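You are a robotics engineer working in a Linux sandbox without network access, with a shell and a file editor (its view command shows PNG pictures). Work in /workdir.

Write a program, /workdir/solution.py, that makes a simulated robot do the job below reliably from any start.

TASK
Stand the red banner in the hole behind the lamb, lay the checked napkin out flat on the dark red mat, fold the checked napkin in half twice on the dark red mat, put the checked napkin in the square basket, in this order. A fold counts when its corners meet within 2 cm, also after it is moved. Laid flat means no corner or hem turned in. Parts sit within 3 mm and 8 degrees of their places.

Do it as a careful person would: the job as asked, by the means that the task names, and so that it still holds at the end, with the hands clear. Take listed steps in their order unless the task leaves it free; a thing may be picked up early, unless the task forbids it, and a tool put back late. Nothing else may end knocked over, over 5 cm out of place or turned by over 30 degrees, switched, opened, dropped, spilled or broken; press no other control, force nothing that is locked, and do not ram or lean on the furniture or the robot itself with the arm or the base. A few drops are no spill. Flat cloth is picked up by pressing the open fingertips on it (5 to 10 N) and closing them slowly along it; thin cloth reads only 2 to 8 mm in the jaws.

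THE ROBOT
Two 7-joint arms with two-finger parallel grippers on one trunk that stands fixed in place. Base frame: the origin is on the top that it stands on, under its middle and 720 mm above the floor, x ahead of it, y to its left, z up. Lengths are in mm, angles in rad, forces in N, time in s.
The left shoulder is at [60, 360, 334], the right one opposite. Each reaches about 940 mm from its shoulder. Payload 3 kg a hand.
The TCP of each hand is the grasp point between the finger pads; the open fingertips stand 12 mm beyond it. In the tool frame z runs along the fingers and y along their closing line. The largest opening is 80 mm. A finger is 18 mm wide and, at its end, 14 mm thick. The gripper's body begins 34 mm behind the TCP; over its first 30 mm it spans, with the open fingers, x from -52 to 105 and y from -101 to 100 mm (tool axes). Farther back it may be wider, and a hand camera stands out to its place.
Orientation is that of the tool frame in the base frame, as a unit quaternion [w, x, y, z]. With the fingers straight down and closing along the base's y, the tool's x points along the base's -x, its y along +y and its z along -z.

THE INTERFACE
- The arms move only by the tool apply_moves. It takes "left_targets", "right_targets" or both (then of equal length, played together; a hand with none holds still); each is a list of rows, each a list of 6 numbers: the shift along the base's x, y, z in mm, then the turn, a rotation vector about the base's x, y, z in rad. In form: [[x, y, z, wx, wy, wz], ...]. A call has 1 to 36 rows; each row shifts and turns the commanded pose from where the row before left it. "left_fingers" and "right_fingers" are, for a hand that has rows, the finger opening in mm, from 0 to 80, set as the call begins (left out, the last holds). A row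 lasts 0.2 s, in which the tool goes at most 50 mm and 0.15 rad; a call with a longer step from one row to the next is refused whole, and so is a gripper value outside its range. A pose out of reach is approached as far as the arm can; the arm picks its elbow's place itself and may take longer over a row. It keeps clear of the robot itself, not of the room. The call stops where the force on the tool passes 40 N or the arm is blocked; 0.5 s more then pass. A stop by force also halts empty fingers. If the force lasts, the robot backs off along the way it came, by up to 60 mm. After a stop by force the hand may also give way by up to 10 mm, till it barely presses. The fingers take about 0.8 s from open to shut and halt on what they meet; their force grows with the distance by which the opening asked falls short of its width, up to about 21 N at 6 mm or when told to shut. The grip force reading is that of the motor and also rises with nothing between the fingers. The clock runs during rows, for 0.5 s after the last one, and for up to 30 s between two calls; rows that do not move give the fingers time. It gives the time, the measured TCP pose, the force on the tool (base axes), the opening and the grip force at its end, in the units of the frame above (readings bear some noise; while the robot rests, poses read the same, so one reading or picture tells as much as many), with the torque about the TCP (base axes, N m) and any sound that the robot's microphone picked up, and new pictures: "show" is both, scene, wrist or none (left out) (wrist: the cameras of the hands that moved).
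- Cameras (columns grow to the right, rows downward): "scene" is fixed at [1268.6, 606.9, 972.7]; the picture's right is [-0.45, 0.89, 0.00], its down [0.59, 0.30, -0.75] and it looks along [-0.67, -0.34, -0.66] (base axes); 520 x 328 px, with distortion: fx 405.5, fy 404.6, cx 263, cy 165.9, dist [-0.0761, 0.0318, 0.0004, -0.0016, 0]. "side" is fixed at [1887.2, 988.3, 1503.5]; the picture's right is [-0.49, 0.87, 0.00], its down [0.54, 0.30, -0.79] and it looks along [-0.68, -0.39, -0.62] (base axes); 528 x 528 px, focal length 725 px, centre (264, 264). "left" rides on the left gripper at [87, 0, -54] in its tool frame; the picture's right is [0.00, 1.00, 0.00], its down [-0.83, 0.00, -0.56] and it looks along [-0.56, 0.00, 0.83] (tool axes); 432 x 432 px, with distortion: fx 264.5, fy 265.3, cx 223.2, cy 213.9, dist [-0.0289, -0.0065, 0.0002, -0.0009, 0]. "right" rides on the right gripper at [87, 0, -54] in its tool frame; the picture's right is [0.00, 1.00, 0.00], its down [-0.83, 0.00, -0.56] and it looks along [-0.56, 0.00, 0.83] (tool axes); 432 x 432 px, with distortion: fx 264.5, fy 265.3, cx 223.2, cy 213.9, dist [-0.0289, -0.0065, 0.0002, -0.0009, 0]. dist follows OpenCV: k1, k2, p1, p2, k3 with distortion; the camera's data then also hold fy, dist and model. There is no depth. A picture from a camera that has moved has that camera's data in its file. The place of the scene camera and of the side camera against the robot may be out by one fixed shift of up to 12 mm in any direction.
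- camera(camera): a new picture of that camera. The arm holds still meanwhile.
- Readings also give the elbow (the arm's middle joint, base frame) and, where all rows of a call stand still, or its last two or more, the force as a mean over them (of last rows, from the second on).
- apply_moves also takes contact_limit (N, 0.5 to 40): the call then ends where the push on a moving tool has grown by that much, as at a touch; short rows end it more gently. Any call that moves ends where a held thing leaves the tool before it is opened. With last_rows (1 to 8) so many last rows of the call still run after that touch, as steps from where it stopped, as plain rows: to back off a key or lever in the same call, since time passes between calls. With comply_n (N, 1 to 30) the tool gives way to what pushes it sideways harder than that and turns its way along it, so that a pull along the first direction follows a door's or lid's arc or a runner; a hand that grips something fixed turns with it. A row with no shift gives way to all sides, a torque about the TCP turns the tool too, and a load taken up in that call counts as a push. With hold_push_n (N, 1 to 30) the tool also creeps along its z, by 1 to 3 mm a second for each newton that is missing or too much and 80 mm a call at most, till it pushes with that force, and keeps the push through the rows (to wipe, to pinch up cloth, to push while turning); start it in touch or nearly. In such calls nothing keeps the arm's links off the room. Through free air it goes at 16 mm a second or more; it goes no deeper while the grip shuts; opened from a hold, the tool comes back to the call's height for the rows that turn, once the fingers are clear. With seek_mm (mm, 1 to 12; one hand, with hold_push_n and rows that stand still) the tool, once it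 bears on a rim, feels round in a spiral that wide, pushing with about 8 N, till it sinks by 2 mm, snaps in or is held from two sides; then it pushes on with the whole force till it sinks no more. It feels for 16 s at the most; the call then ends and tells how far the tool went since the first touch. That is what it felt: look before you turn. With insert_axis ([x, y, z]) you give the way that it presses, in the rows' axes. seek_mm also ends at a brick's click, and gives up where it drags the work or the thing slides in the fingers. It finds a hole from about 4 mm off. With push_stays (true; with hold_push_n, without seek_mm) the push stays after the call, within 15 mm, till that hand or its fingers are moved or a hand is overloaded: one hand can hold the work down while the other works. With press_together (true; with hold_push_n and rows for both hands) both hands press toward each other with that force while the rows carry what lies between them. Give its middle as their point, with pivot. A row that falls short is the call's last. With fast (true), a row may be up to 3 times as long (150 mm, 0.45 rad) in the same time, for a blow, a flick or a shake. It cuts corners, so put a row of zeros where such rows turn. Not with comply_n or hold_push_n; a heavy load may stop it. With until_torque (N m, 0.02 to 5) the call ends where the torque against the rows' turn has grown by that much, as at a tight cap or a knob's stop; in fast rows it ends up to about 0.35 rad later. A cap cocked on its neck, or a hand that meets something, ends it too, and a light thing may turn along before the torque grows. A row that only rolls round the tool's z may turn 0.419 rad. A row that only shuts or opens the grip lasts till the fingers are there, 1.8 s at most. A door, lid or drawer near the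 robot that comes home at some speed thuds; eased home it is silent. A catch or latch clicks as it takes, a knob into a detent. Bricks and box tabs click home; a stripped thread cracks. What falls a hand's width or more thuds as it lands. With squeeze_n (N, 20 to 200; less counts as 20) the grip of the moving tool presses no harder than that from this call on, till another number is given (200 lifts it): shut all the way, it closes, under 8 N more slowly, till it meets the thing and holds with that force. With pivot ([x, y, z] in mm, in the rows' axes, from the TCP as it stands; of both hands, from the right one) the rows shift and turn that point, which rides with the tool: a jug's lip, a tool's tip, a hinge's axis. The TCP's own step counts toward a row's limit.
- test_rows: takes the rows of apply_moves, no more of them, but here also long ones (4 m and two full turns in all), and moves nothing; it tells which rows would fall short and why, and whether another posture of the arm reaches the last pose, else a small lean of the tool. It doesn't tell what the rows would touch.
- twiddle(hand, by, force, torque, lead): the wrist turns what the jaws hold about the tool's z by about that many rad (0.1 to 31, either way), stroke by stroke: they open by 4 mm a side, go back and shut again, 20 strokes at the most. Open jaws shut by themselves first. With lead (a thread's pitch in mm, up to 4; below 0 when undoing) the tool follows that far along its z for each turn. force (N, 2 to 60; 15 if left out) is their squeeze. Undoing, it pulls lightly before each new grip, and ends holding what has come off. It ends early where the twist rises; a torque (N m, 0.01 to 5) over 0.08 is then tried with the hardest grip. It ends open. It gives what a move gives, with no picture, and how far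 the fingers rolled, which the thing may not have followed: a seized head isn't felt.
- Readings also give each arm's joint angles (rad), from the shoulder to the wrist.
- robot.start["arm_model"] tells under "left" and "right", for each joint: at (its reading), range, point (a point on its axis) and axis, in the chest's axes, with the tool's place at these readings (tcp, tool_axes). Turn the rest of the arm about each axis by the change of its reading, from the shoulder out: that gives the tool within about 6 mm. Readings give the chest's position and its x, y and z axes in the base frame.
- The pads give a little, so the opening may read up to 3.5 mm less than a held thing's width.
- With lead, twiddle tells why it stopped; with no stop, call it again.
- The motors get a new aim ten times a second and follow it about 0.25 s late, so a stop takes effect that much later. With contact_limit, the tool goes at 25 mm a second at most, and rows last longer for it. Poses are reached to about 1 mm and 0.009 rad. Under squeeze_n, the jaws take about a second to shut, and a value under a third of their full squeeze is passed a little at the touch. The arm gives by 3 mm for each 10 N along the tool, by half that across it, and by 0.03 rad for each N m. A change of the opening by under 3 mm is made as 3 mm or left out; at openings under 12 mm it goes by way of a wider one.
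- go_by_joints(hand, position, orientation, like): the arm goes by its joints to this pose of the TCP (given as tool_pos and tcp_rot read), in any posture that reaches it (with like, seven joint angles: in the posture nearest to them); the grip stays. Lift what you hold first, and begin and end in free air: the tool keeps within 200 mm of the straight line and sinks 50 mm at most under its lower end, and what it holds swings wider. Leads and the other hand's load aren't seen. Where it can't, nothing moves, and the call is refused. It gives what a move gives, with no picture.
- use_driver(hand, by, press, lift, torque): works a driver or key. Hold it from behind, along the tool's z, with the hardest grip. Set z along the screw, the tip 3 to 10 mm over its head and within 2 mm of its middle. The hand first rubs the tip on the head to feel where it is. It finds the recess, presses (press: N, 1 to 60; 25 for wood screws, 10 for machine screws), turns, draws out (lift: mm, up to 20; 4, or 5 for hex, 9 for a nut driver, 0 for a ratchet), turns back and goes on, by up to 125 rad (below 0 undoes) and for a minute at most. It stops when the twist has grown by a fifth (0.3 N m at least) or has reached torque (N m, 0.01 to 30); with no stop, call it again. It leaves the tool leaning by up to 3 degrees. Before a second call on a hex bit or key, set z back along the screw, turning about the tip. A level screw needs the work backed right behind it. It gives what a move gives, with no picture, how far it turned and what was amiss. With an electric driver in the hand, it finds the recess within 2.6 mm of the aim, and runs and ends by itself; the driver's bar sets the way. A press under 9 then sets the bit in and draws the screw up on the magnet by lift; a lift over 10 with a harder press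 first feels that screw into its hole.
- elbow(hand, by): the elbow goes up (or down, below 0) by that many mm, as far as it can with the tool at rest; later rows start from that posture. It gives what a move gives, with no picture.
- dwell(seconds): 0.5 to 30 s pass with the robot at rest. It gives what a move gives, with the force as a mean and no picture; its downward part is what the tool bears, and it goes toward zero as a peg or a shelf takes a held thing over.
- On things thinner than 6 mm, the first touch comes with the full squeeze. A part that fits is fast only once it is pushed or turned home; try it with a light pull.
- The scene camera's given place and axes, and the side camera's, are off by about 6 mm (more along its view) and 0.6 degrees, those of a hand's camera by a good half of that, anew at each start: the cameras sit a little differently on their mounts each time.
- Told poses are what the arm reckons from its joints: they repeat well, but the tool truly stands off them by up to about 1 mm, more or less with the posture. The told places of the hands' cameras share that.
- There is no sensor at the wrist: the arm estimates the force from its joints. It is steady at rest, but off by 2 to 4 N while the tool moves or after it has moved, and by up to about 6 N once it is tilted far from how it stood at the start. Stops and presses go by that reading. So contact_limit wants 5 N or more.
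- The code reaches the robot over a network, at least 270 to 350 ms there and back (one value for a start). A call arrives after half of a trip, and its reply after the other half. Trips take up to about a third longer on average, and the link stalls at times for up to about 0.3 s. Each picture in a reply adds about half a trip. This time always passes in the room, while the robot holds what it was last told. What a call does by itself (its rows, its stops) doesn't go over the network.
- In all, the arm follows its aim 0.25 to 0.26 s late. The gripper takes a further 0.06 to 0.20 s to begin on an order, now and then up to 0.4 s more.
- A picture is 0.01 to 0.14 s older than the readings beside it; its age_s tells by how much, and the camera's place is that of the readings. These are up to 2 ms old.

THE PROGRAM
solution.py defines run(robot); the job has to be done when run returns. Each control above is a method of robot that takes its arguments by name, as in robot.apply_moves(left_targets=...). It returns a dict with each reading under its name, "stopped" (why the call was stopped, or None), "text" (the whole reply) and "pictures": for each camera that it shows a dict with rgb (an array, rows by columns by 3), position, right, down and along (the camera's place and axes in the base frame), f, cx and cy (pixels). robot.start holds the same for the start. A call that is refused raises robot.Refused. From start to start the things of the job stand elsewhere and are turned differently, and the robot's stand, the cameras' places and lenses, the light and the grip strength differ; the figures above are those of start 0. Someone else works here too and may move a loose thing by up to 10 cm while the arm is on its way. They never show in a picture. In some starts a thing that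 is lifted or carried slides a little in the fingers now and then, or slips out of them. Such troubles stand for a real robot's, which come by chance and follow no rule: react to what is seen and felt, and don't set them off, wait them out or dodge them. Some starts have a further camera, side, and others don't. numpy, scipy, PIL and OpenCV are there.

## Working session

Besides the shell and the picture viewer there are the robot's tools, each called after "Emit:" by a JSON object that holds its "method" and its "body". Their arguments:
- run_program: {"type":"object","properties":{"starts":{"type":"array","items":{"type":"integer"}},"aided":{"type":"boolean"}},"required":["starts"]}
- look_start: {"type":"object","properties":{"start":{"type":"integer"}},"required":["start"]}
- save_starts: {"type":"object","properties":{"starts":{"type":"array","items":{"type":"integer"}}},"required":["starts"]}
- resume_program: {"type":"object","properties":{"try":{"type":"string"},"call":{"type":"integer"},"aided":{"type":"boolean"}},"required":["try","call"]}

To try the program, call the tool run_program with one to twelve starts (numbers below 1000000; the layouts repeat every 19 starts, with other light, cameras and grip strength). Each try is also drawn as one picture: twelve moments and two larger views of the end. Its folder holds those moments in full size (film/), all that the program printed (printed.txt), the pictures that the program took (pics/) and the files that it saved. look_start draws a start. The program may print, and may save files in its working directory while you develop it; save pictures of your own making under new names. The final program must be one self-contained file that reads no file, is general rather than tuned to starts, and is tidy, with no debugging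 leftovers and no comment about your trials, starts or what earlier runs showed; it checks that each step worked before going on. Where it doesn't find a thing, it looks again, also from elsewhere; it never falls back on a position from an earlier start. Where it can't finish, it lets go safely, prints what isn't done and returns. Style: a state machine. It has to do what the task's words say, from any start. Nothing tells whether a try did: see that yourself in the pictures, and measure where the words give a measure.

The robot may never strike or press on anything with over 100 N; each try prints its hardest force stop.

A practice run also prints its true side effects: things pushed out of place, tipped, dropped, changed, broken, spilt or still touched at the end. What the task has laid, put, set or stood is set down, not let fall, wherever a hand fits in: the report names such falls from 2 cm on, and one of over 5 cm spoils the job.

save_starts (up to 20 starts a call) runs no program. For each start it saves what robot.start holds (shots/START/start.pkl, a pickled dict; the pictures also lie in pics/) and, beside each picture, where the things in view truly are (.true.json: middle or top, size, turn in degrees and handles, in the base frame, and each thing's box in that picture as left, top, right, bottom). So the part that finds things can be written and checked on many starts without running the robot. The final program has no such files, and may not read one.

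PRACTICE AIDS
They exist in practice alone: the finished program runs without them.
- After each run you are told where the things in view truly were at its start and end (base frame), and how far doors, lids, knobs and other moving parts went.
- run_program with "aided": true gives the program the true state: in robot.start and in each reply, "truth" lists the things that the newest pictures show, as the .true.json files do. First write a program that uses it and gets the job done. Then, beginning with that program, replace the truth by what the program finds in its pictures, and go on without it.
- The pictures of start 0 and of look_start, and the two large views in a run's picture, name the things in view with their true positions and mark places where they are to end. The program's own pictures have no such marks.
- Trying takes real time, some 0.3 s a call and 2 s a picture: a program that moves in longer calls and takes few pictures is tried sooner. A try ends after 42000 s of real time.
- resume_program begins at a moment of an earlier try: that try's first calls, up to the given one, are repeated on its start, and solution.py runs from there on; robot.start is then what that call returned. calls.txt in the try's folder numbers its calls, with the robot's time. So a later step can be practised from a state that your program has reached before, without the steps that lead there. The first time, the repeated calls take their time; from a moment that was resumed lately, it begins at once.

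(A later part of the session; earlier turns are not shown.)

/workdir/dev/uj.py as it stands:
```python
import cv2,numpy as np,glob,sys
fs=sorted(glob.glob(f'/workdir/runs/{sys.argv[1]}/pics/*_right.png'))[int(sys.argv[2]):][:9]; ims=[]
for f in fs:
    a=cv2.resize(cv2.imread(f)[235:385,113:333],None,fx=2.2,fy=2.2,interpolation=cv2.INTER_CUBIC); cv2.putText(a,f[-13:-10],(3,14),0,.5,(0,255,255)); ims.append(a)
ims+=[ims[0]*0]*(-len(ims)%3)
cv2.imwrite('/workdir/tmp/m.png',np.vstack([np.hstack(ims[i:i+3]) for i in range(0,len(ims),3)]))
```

```bash
cd /workdir && python3 dev/uj.py 267_start544 -9; cat runs/267_start544/log.txt | cut -c1-160
```

```text
  #1 t164 l [532.2, -99.5, 211.0] F[0, 1, 0] w80.0 j0.4 
      plaster lamb [257.0, 237.0, 40.0] 166.0 0 [0.0, 80.0]
      easter banner [325.0, 214.0, 71.0] -29.0 4 [1.0, 141.0]
      nap 628,52,5 332,42,7 336,-258,5 630,-246,5 top12 open1.00 d01,23,03,12,02,13=[296, 294, 298, 300, 426, 414]
      dark red mat [417.0, -155.0, 2.0] -90.0 0 [0.0, 4.0]
      banner block [458.0, 227.0, 12.0] -88.0 0 [0.0, 24.0]
  #2 t166 l [525.9, -104.4, 361.1] F[0, 2, 0] w80.0 j0.4 
== tidy_top_corner after call 2
  #3 t170 l [520.2, 300.4, 320.1] F[0, 1, 0] w80.0 j0.1 
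      square basket [361.0, 413.0, 15.0] -90.0 0 [0.0, 30.0]
  #4 t174 r [353.6, 21.4, 200.2] F[-1, -1, 0] w40.4 j0.3 
  #5 t177 r [353.2, 21.1, 50.7] F[-1, 0, 1] w40.4 j0.2 
  #6 t183 r [353.7, 21.1, 17.7] F[-1, -1, 2] w40.4 j0.2 
      nap 628,52,5 332,42,4 336,-258,5 630,-246,5 top12 open1.00 d01,23,03,12,02,13=[296, 294, 298, 300, 426, 414]
  #7 t185 r [358.6, 17.0, 17.8] F[-1, 1, 2] w27.2 j0.2 
      nap 628,52,5 342,33,4 336,-258,5 630,-246,5 top14 open0.99 d01,23,03,12,02,13=[287, 294, 298, 291, 426, 401]
  #8 t187 r [362.8, 12.4, 17.6] F[-1, 1, 2] w13.6 j0.2 
      nap 628,52,5 351,24,4 336,-258,5 630,-246,5 top15 open0.98 d01,23,03,12,02,13=[278, 294, 298, 282, 426, 388]
  #9 t189 r [367.0, 8.4, 17.6] F[-3, 2, 1] w2.8 j0.2 
      nap 629,53,5 359,16,4 336,-257,5 630,-246,5 top17 open0.97 d01,23,03,12,02,13=[273, 294, 299, 274, 427, 377]
  #10 t190 r [362.7, 13.1, 17.4] F[1, 0, 1] w17.6 j0.2 
      nap 629,53,5 349,26,4 336,-257,5 630,-246,5 top15 open0.98 d01,23,03,12,02,13=[281, 294, 299, 283, 427, 391]
  #11 t192 r [357.3, 18.1, 17.4] F[1, -3, 3] w32.6 j0.2 
      nap 629,53,5 339,37,4 336,-257,5 630,-246,5 top13 open0.98 d01,23,03,12,02,13=[290, 294, 299, 294, 427, 406]
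  #12 t194 r [351.7, 23.7, 17.5] F[-1, -2, 2] w47.6 j0.2 
      nap 629,53,5 331,45,4 336,-257,5 630,-246,5 top11 open1.00 d01,23,03,12,02,13=[298, 294, 299, 302, 427, 417]
  #13 t196 r [351.3, 24.1, 199.6] F[0, -1, -2] w47.6 j0.3 
      nap 629,53,5 332,43,5 336,-257,5 630,-246,5 top11 open1.00 d01,23,03,12,02,13=[297, 294, 299, 300, 427, 415]
  #14 t201 r [519.7, -480.5, 299.4] F[0, 0, -3] w47.6 j-0.3 
  #15 t205 l [543.1, -105.2, 311.4] F[0, 0, 0] w80.0 j0.4 
```

View /workdir/tmp/m.png

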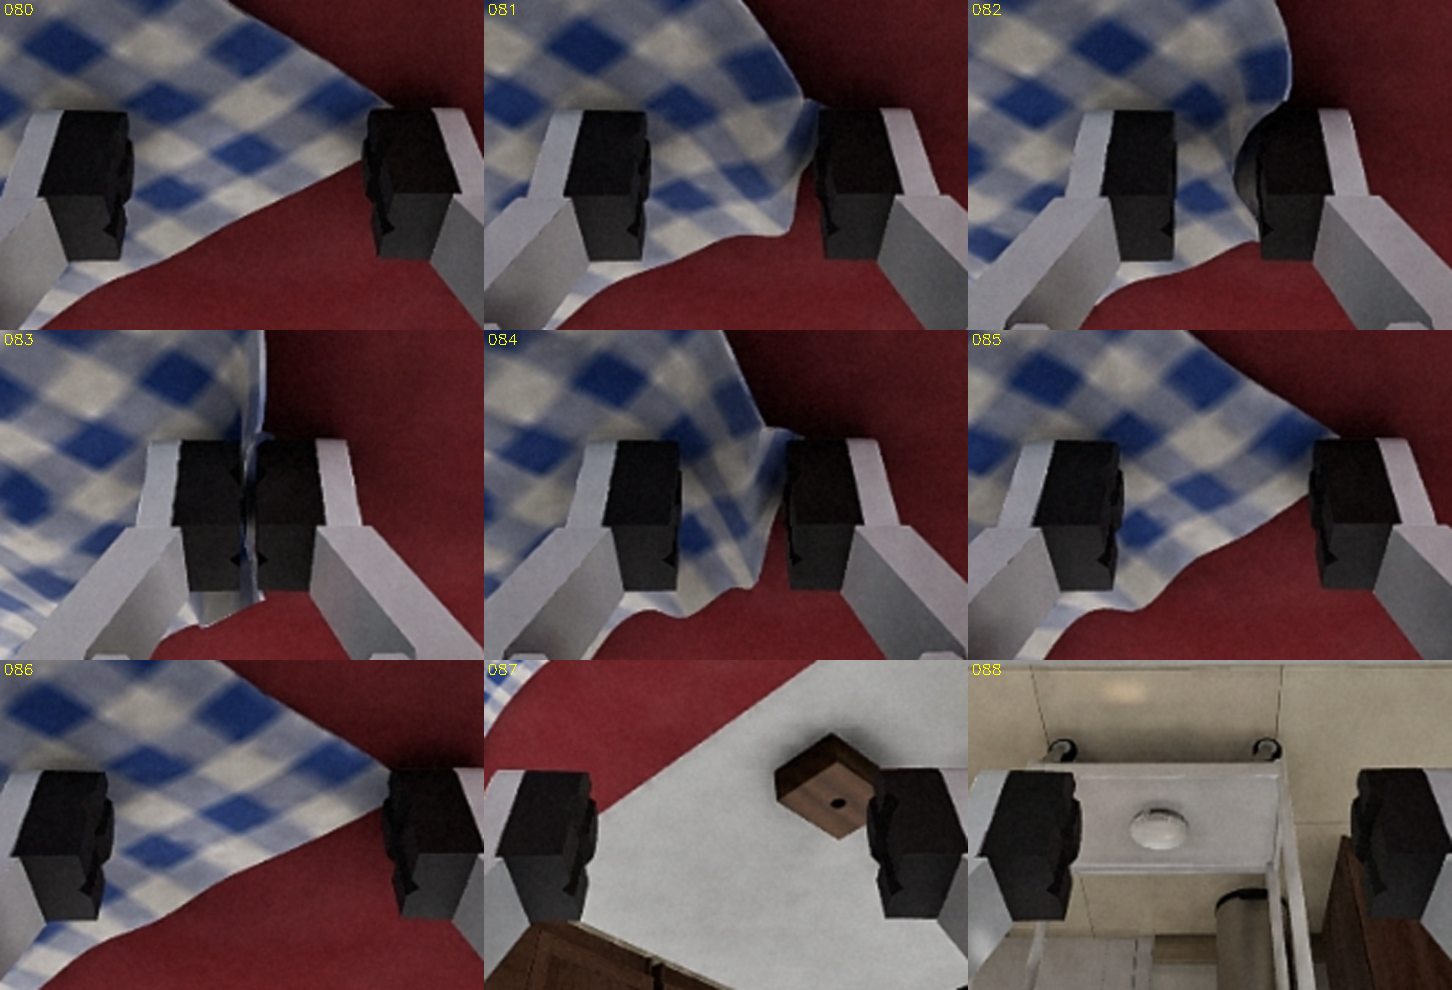

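```bash
cd /workdir && grep -ln "ideal" dev/x*.py dev/e*.py | xargs ls -lt | head -20; grep -n "ideal +" dev/x*.py dev/e*.py | cut -c1-220 | tail -30
```

```text
-rw-r--r-- 1 agent agent   861 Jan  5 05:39 dev/x99.py
-rw-r--r-- 1 agent agent   251 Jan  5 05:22 dev/x98.py
-rw-r--r-- 1 agent agent  1641 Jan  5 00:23 dev/x90.py
-rw-r--r-- 1 agent agent  1145 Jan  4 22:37 dev/x84.py
-rw-r--r-- 1 agent agent  1393 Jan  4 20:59 dev/e55.py
-rw-r--r-- 1 agent agent  2361 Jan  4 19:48 dev/e54.py
-rw-r--r-- 1 agent agent  1153 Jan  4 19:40 dev/x75.py
-rw-r--r-- 1 agent agent  1599 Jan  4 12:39 dev/e45.py
-rw-r--r-- 1 agent agent  3262 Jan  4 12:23 dev/e44.py
-rw-r--r-- 1 agent agent 19734 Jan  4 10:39 dev/e41.py
-rw-r--r-- 1 agent agent  1020 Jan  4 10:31 dev/x59.py
-rw-r--r-- 1 agent agent   482 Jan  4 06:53 dev/x48.py
dev/x48.py:10:        self.press({RIGHT: (c.ideal + 18 * c.inward, tool(90))}, 0)
dev/x59.py:10:        arms.travel(LEFT, REST[LEFT], tool()); arms.travel(RIGHT, at(c.ideal + 60 * c.inward, 50), R, fingers=0)
dev/x59.py:11:        arms.follow({RIGHT: [(at(c.ideal + i * c.inward, h), None) for i, h in ((55, 26), (inset, 22), (inset, z))]}, step=[6, 4, 1])
dev/x75.py:9:        place = corner.ideal + (inset + 45) * corner.inward
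dev/x84.py:9:    place = corner.ideal + PAR('in', 27) * corner.inward
dev/x90.py:15:                place = corner.ideal + 27 * corner.inward
dev/x99.py:8:    place = corner.ideal + IN * corner.inward
dev/e41.py:239:        stroke = [at(corner.ideal + inset * corner.inward, z) for inset, z in path]
dev/e44.py:39:                stroke = [at(corner.ideal + inset * corner.inward, z) for inset, z in path]
dev/e45.py:11:        stroke = [at(corner.ideal + inset * corner.inward, z) for inset, z in path]
dev/e54.py:28:        place = corner.ideal + 72 * corner.inward
dev/e55.py:18:sub(D,'''        place = corner.ideal + 72 * corner.inward
dev/e55.py:19:''','''        place = corner.ideal + 27 * corner.inward
```

```bash
cd /workdir && cat dev/x75.py dev/x84.py; for d in runs/*; do if grep -q "'in'\|in:" $d/printed.txt 2>/dev/null; then echo $d $(tail -1 $d/printed.txt | cut -c1-260); fi; done | tail -30
```

```text
def say(job, tag):
    job.arms.send({LEFT: [np.zeros(6)] * 4}, show='scene'); print(tag, _nap()[4:].split(' d01')[0])
def exp(job):
    self = job; arms = job.arms; napkin = job.locate_napkin(); print(_nap().split(' d01')[0])
    corner = napkin.corner_toward(heading(135)); print(corner.ideal.round(), corner.blunt)
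    arms.travel(LEFT, REST[LEFT], tool())
    for inset, opening, shut, extra in PAR('crimps', [(27, 40, 3, 8)]):
        place = corner.ideal + (inset + 45) * corner.inward
        out = at(-corner.inward, 0)
        pose = {RIGHT: (place, tool(nearest_turn(bearing(corner.inward) + 90, easy_yaw(RIGHT, place), 180)))}
        self.press(pose, opening, depth=-3)
        arms.shift({RIGHT: 45 * out}, step=4); say(job, 'brushed')
        arms.shift({RIGHT: -5 * UP}, step=0.8)
        arms.move_jaws({RIGHT: -(opening - shut) / 2 * out}, shut)
        w = arms.opening(RIGHT); say(job, 'shut')
        arms.move_jaws({RIGHT: (opening + extra - shut) / 2 * out}, opening + extra)
        arms.rise([RIGHT], 120, step=25); say(job, 'crimp %s w%.1f' % ((inset, opening, shut), w))
    if PAR('go', 1): job.work_from(job.inspect_napkin)

def tell(job, tag):
    job.rest_right_arm(); n = job.locate_napkin()
    print(tag, _nap().split(' d01')[0], [(round(s.length), round(s.bend), round(s.first.angle), round(s.first.blunt)) for s in n.sides()])
def flat2(self, corner, wide):
    arms, outward = self.arms, at(-corner.inward, 0)
    hand = min(BOTH, key=lambda hand: abs(reach(hand, corner.ideal) - 600))
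    if hand == RIGHT: arms.travel(LEFT, REST[LEFT], tool())
    place = corner.ideal + PAR('in', 27) * corner.inward
    yaw = nearest_turn(bearing(outward) + 90, easy_yaw(hand, place), 180)
    if PAR('mode', 0) == 0:
        self.press({hand: (place, tool(yaw))}, 40, depth=1.2, brush=-45 * corner.inward)
        arms.move_jaws({hand: -18.5 * outward}, 3)
    else:
        self.press({hand: (place, tool(yaw))}, 3, depth=1.2, brush=-45 * corner.inward)
    arms.move_jaws({hand: (wide - 3) / 2 * outward}, wide)
    arms.rise([hand], TRAVEL_Z, step=25)
def exp(job):
    job.napkin = (job.work_place(-100), 425); tell(job, 'start')
    for wide in DEV['wides']:
        flat2(job, max((s.first for s in job.napkin.sides()), key=lambda c: c.angle), wide); tell(job, wide)
runs/045_start124 find plan [0.48] fetc [0.77] spre [0.97] spre [0.97] spre [0.97] t=206 real 407
runs/070_start5001 find plan [] fetc [] spre [] fold [] fold [] spre [] spre [] t=317 real 689
runs/074_start114 [0.26/9] tow_ [0.25/18] [0.25/18] shak [0.23/20,22] shak [0.21] [0.21] [0.21] [0.21] [0.21] [0.21] [0.21] [0.21] [0.21] [0.21] [0.21] [0.21] [0.21] [0.21] [0.21] [0.21] [0.21] [0.21] [0.21] [0.21] [0.21] [0.21] [0.21] [0.21] [0.21] [0.21] [0.21] [0.21] [0.21]
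runs/075_start126 find plan [0.48] fetc [0.74] spre [0.92] spre [0.98] spre [0.99] shak [0.44] shak [0.32] shak [0.35] shak [0.39] open insp insp insp insp t=486 real 906
runs/075_start127 find plan [0.48] fetc [0.71] spre [0.99] fold [0.52/7,11] fold [0.26/21] tow_ [0.23/28] [0.23/28] shak [0.22/25,28] shak [0.17] shak [0.19] shak [0.16/76] [0.16/76] [0.16/76] t=504 real 1115
runs/075_start128 find plan [0.48] fetc [0.73] spre [0.98] fold [0.53/8,11] fold [0.26/9] tow_ [0.25/12] [0.25/12] shak [0.28/19,37] shak [0.41] shak [0.45] spre [0.31] spre [0.33] shak [0.35] shak [0.19] [0.19] [0.19] t=617 real 1286
runs/075_start129 find plan [0.48] fetc [0.74] spre [0.98] fold [0.53/12,16] fold [0.26/16] tow_ [0.25/25] [0.25/25] shak [0.15/12,36] shak [0.17/10,33] shak [0.17/16,42] shak [0.26] shak [0.35] shak [0.31] spre [0.28] shak [0.28] shak [0.31] shak [0.35] shak [0.32] shak [0.38]
runs/076_start129 [0.26/16] tow_ [0.24/21] shak [0.20/10,48] shak [0.42] shak [0.44] shak [0.47] shak [0.41] shak [0.41] shak [0.38] shak [0.23/78] shak [0.33/47,54] t=680 real 1303
runs/077_start129 [0.26/16] tow_ [0.28] shak [0.28] shak [0.28] shak [0.28] shak [0.20/32,36] shak [0.20] shak [0.25] shak [0.50] shak [0.41] shak [0.57] spre [0.56] t=621 real 1070
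runs/082_start132 find plan [0.48] fetc [0.77] spre [0.99] spre [0.47] spre [1.00] fold [0.52/7,8] askew=8.0 fold [0.25/15] tow_ [0.24/16] tow_ t=409 real 838
runs/083_start149 {or:46,ir:16,on:4} find plan [0.48] fetc [0.75] spre [0.99] fold [0.52/4,9] fold [0.52/4,9] askew=7.7 w=2.0 fold [0.29/23] tow_ [0.27/21] t=350 real 821
runs/083_start150 {or:62} find plan [0.48] fetc [0.76] spre [0.97] fold [0.49/28,59] fold [0.45/29,59] t=250 real 496
runs/091_start169 [0.27/15] tow_ [0.33/12,15] [0.33/12,15] [0.33/12,15] t=326 real 175
runs/095_start179 {ir:22,on:6,seq:CEB} find plan [0.48] fetc [0.73] spre [0.98] spre [0.92] spre [0.91] t=264 real 399
runs/101_start191 {bite:14} find plan [0.48] fetc [0.77] spre [1.00] smoo [1.00] fold [0.52/9,11] fold [0.27/30] s29=0.27/30 n14=0.28/28 s20=0.25/28 n0=0.26/15 s16=0.26/27 n0=0.26/22 tow_ [0.26/22] [0.26/22] shak [0.26/22] shak [0.26/22] shak [0.26/22] shak [0.26/22] shak [0.26
runs/101_start192 {bite:8,mt:0} find plan [0.48] fetc [0.76] spre [0.99] smoo [1.00] fold [0.52/4,11] fold [0.28/28] s16=0.26/16 n11=0.25/16 s9=0.26/8 n0=0.26/7 tow_ [0.26/7] [0.26/7] shak [0.26/7] shak [0.26/7] shak [0.26/7] shak [0.26/7] shak [0.26/7] t=405 real 546
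runs/101_start193 {bite:8} find plan [0.48] fetc [0.75] spre [1.00] smoo [1.00] fold [0.52/7,11] fold [0.26/13] s0=0.26/13 n0=0.26/10 s13=0.20/32 n0=0.19/28 s0=0.20/17 n12=0.19/16 tow_ [0.19/16] [0.19/16] shak [0.21/15,50] shak [0.40] shak [0.39] spre [0.47] spre [0.54] spre [0
runs/101_start194 {bite:14} find plan [0.48] fetc [0.76] spre [0.99] smoo [1.00] fold [0.52/4,9] fold [0.26/14] s12=0.26/14 n0=0.26/13 s0=0.20/41 n0=0.18/27 s14=0.19/45 n0=0.19/42 tow_ [0.19/42] [0.19/42] shak [0.19/19] shak [0.19/39] shak [0.40] shak [0.37] shak [0.48] open [0
runs/101_start195 {bite:8,mt:0} find plan [0.48] fetc [0.74] spre [1.00] smoo [1.00] fold [0.49/13,15] fold [0.26/22] s15=0.26/23 n13=0.25/23 s13=0.27/23 n10=0.26/23 tow_ [0.26/23] [0.26/23] shak [0.26/23] shak [0.26/23] shak [0.26/23] shak [0.26/23] shak [0.26/23] t=415 real 5
runs/106_start206 {low:0} find plan [0.48] fetc [0.79] spre [1.00] smoo [1.00] fold [0.52/4,10] fold [0.52/4,10] fold [0.28/24] s23=0.28/24 n9=0.27/10 s16=0.22/26 n0=0.21/10 s0=0.21/10 n0=0.21/12 tow_ [0.21/12] [0.21/12] t=420 real 667
runs/123_start220 {rot:1,on:-1} find plan Ul [0.48] fetc [0.72] spre [0.98] smoo [1.00] fold Ul [0.51/8,13] fold Ul [0.45/2,5(1,0,-1)(-193,211,-1)(-197,214,-1)] spre Ul [0.97] smoo [0.99] fold Ul [0.51/6,16] fold Ur [0.26/53(-21,2,1)(-40,-35,0)(-45,-26,0)] s0=0.26/53 nip_ [0.26
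runs/130_start224 {on:-2} find plan [0.48] fetc [0.72] spre [0.99] smoo [1.00] fold [0.55/26,48] fold [0.53/35,51(18,48,0)(-206,246,0)(-180,223,1)] fold [0.48/40,52(25,45,0)(-196,234,0)(-163,210,1)] spre Ul Ur [0.98] smoo [0.99] fold [0.52/5,7] fold Ul [0.46/2,8(209,-203,0)(206
runs/149_start257 [0.48] fetc [0.52] t=87 real 30
runs/167_start274 find plan [0.48] fetc [0.75] spre [1.00] smoo [1.00] -3,-0= fold [0.52/6,9] fold [0.27/24(-10,-7,0)(-19,-15,1)(-12,-13,3)] e23/23=0.27/24 nip_ c1/0= [0.27/8] brin [0.27/8] e1/0=0.27/8 take draw Ur c9/0= [0.26/9(0,1,1)(-1,4,2)(-7,6,2)] retu Ul [0.25/9(0,1,1)(-1
runs/179_start362 seek plan [0.48] fetc [0.52] fetc [0.63] t=128 real 142
runs/213_start390 [0.48] fetc [0.68] spre Ur [0.30/12,51] t=166 real 153
runs/226_start437 [1.00] fold Ul [0.52/8,13] fold Ul [0.47/8,9(6,-6,-1)(-206,177,-1)(-214,176,0)] spre Ul [0.96] smoo [1.00] fold Ul [0.51/5,17] fold Ur [0.27/35(-22,-8,0)(-23,-26,1)(-21,-24,1)] nip_ [0.27/30 g15] nip_ [0.28/34 g17] t=528 real 722
runs/245_start486 seek plan Ul [0.48] fetc [0.77] spre [0.97] smoo [1.00] tidy [0.98] spre [0.75] spre [0.95] smoo [0.96] tidy Ul [0.96] spre Ul [1.00] tidy [1.00] fold [0.52/4,10] fold [0.34/16,25(-8,11,7)(49,137,0)(74,138,1)] shak [0.43] open [0.41] shak [0.33] shak t=762 rea
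runs/249_start486 [0.98] spre [0.97] smoo [1.00] tidy [1.00] fold [0.52/5,8] fold Ur [0.33(-34,54,7)(12,152,-1)(12,127,-1)] shak [0.40] open [0.47] shak [0.51] fetc [0.49] spre [0.93] smoo [0.95] spre [0.99] tidy [0.97] tidy [0.98] fold [0.56/20,31] spre [0.47/24,30] spre Ul [0
runs/255_start489 seek plan [0.48] fetc [0.63] spre [0.98] smoo [1.00] Ur Ur tidy [0.16] [0.16] [0.16] t=654 real 1097
```

```bash
cd /workdir && sed -i 's/place = corner.ideal + 27 \* corner.inward/place = corner.ideal + 31 * corner.inward/' src/d_job.py && diff -r src tmp/src_265; ./mk.sh "{}"
```

```text
diff -r src/d_job.py tmp/src_265/d_job.py
460c460
<         place = corner.ideal + 31 * corner.inward
---
>         place = corner.ideal + 27 * corner.inward
```

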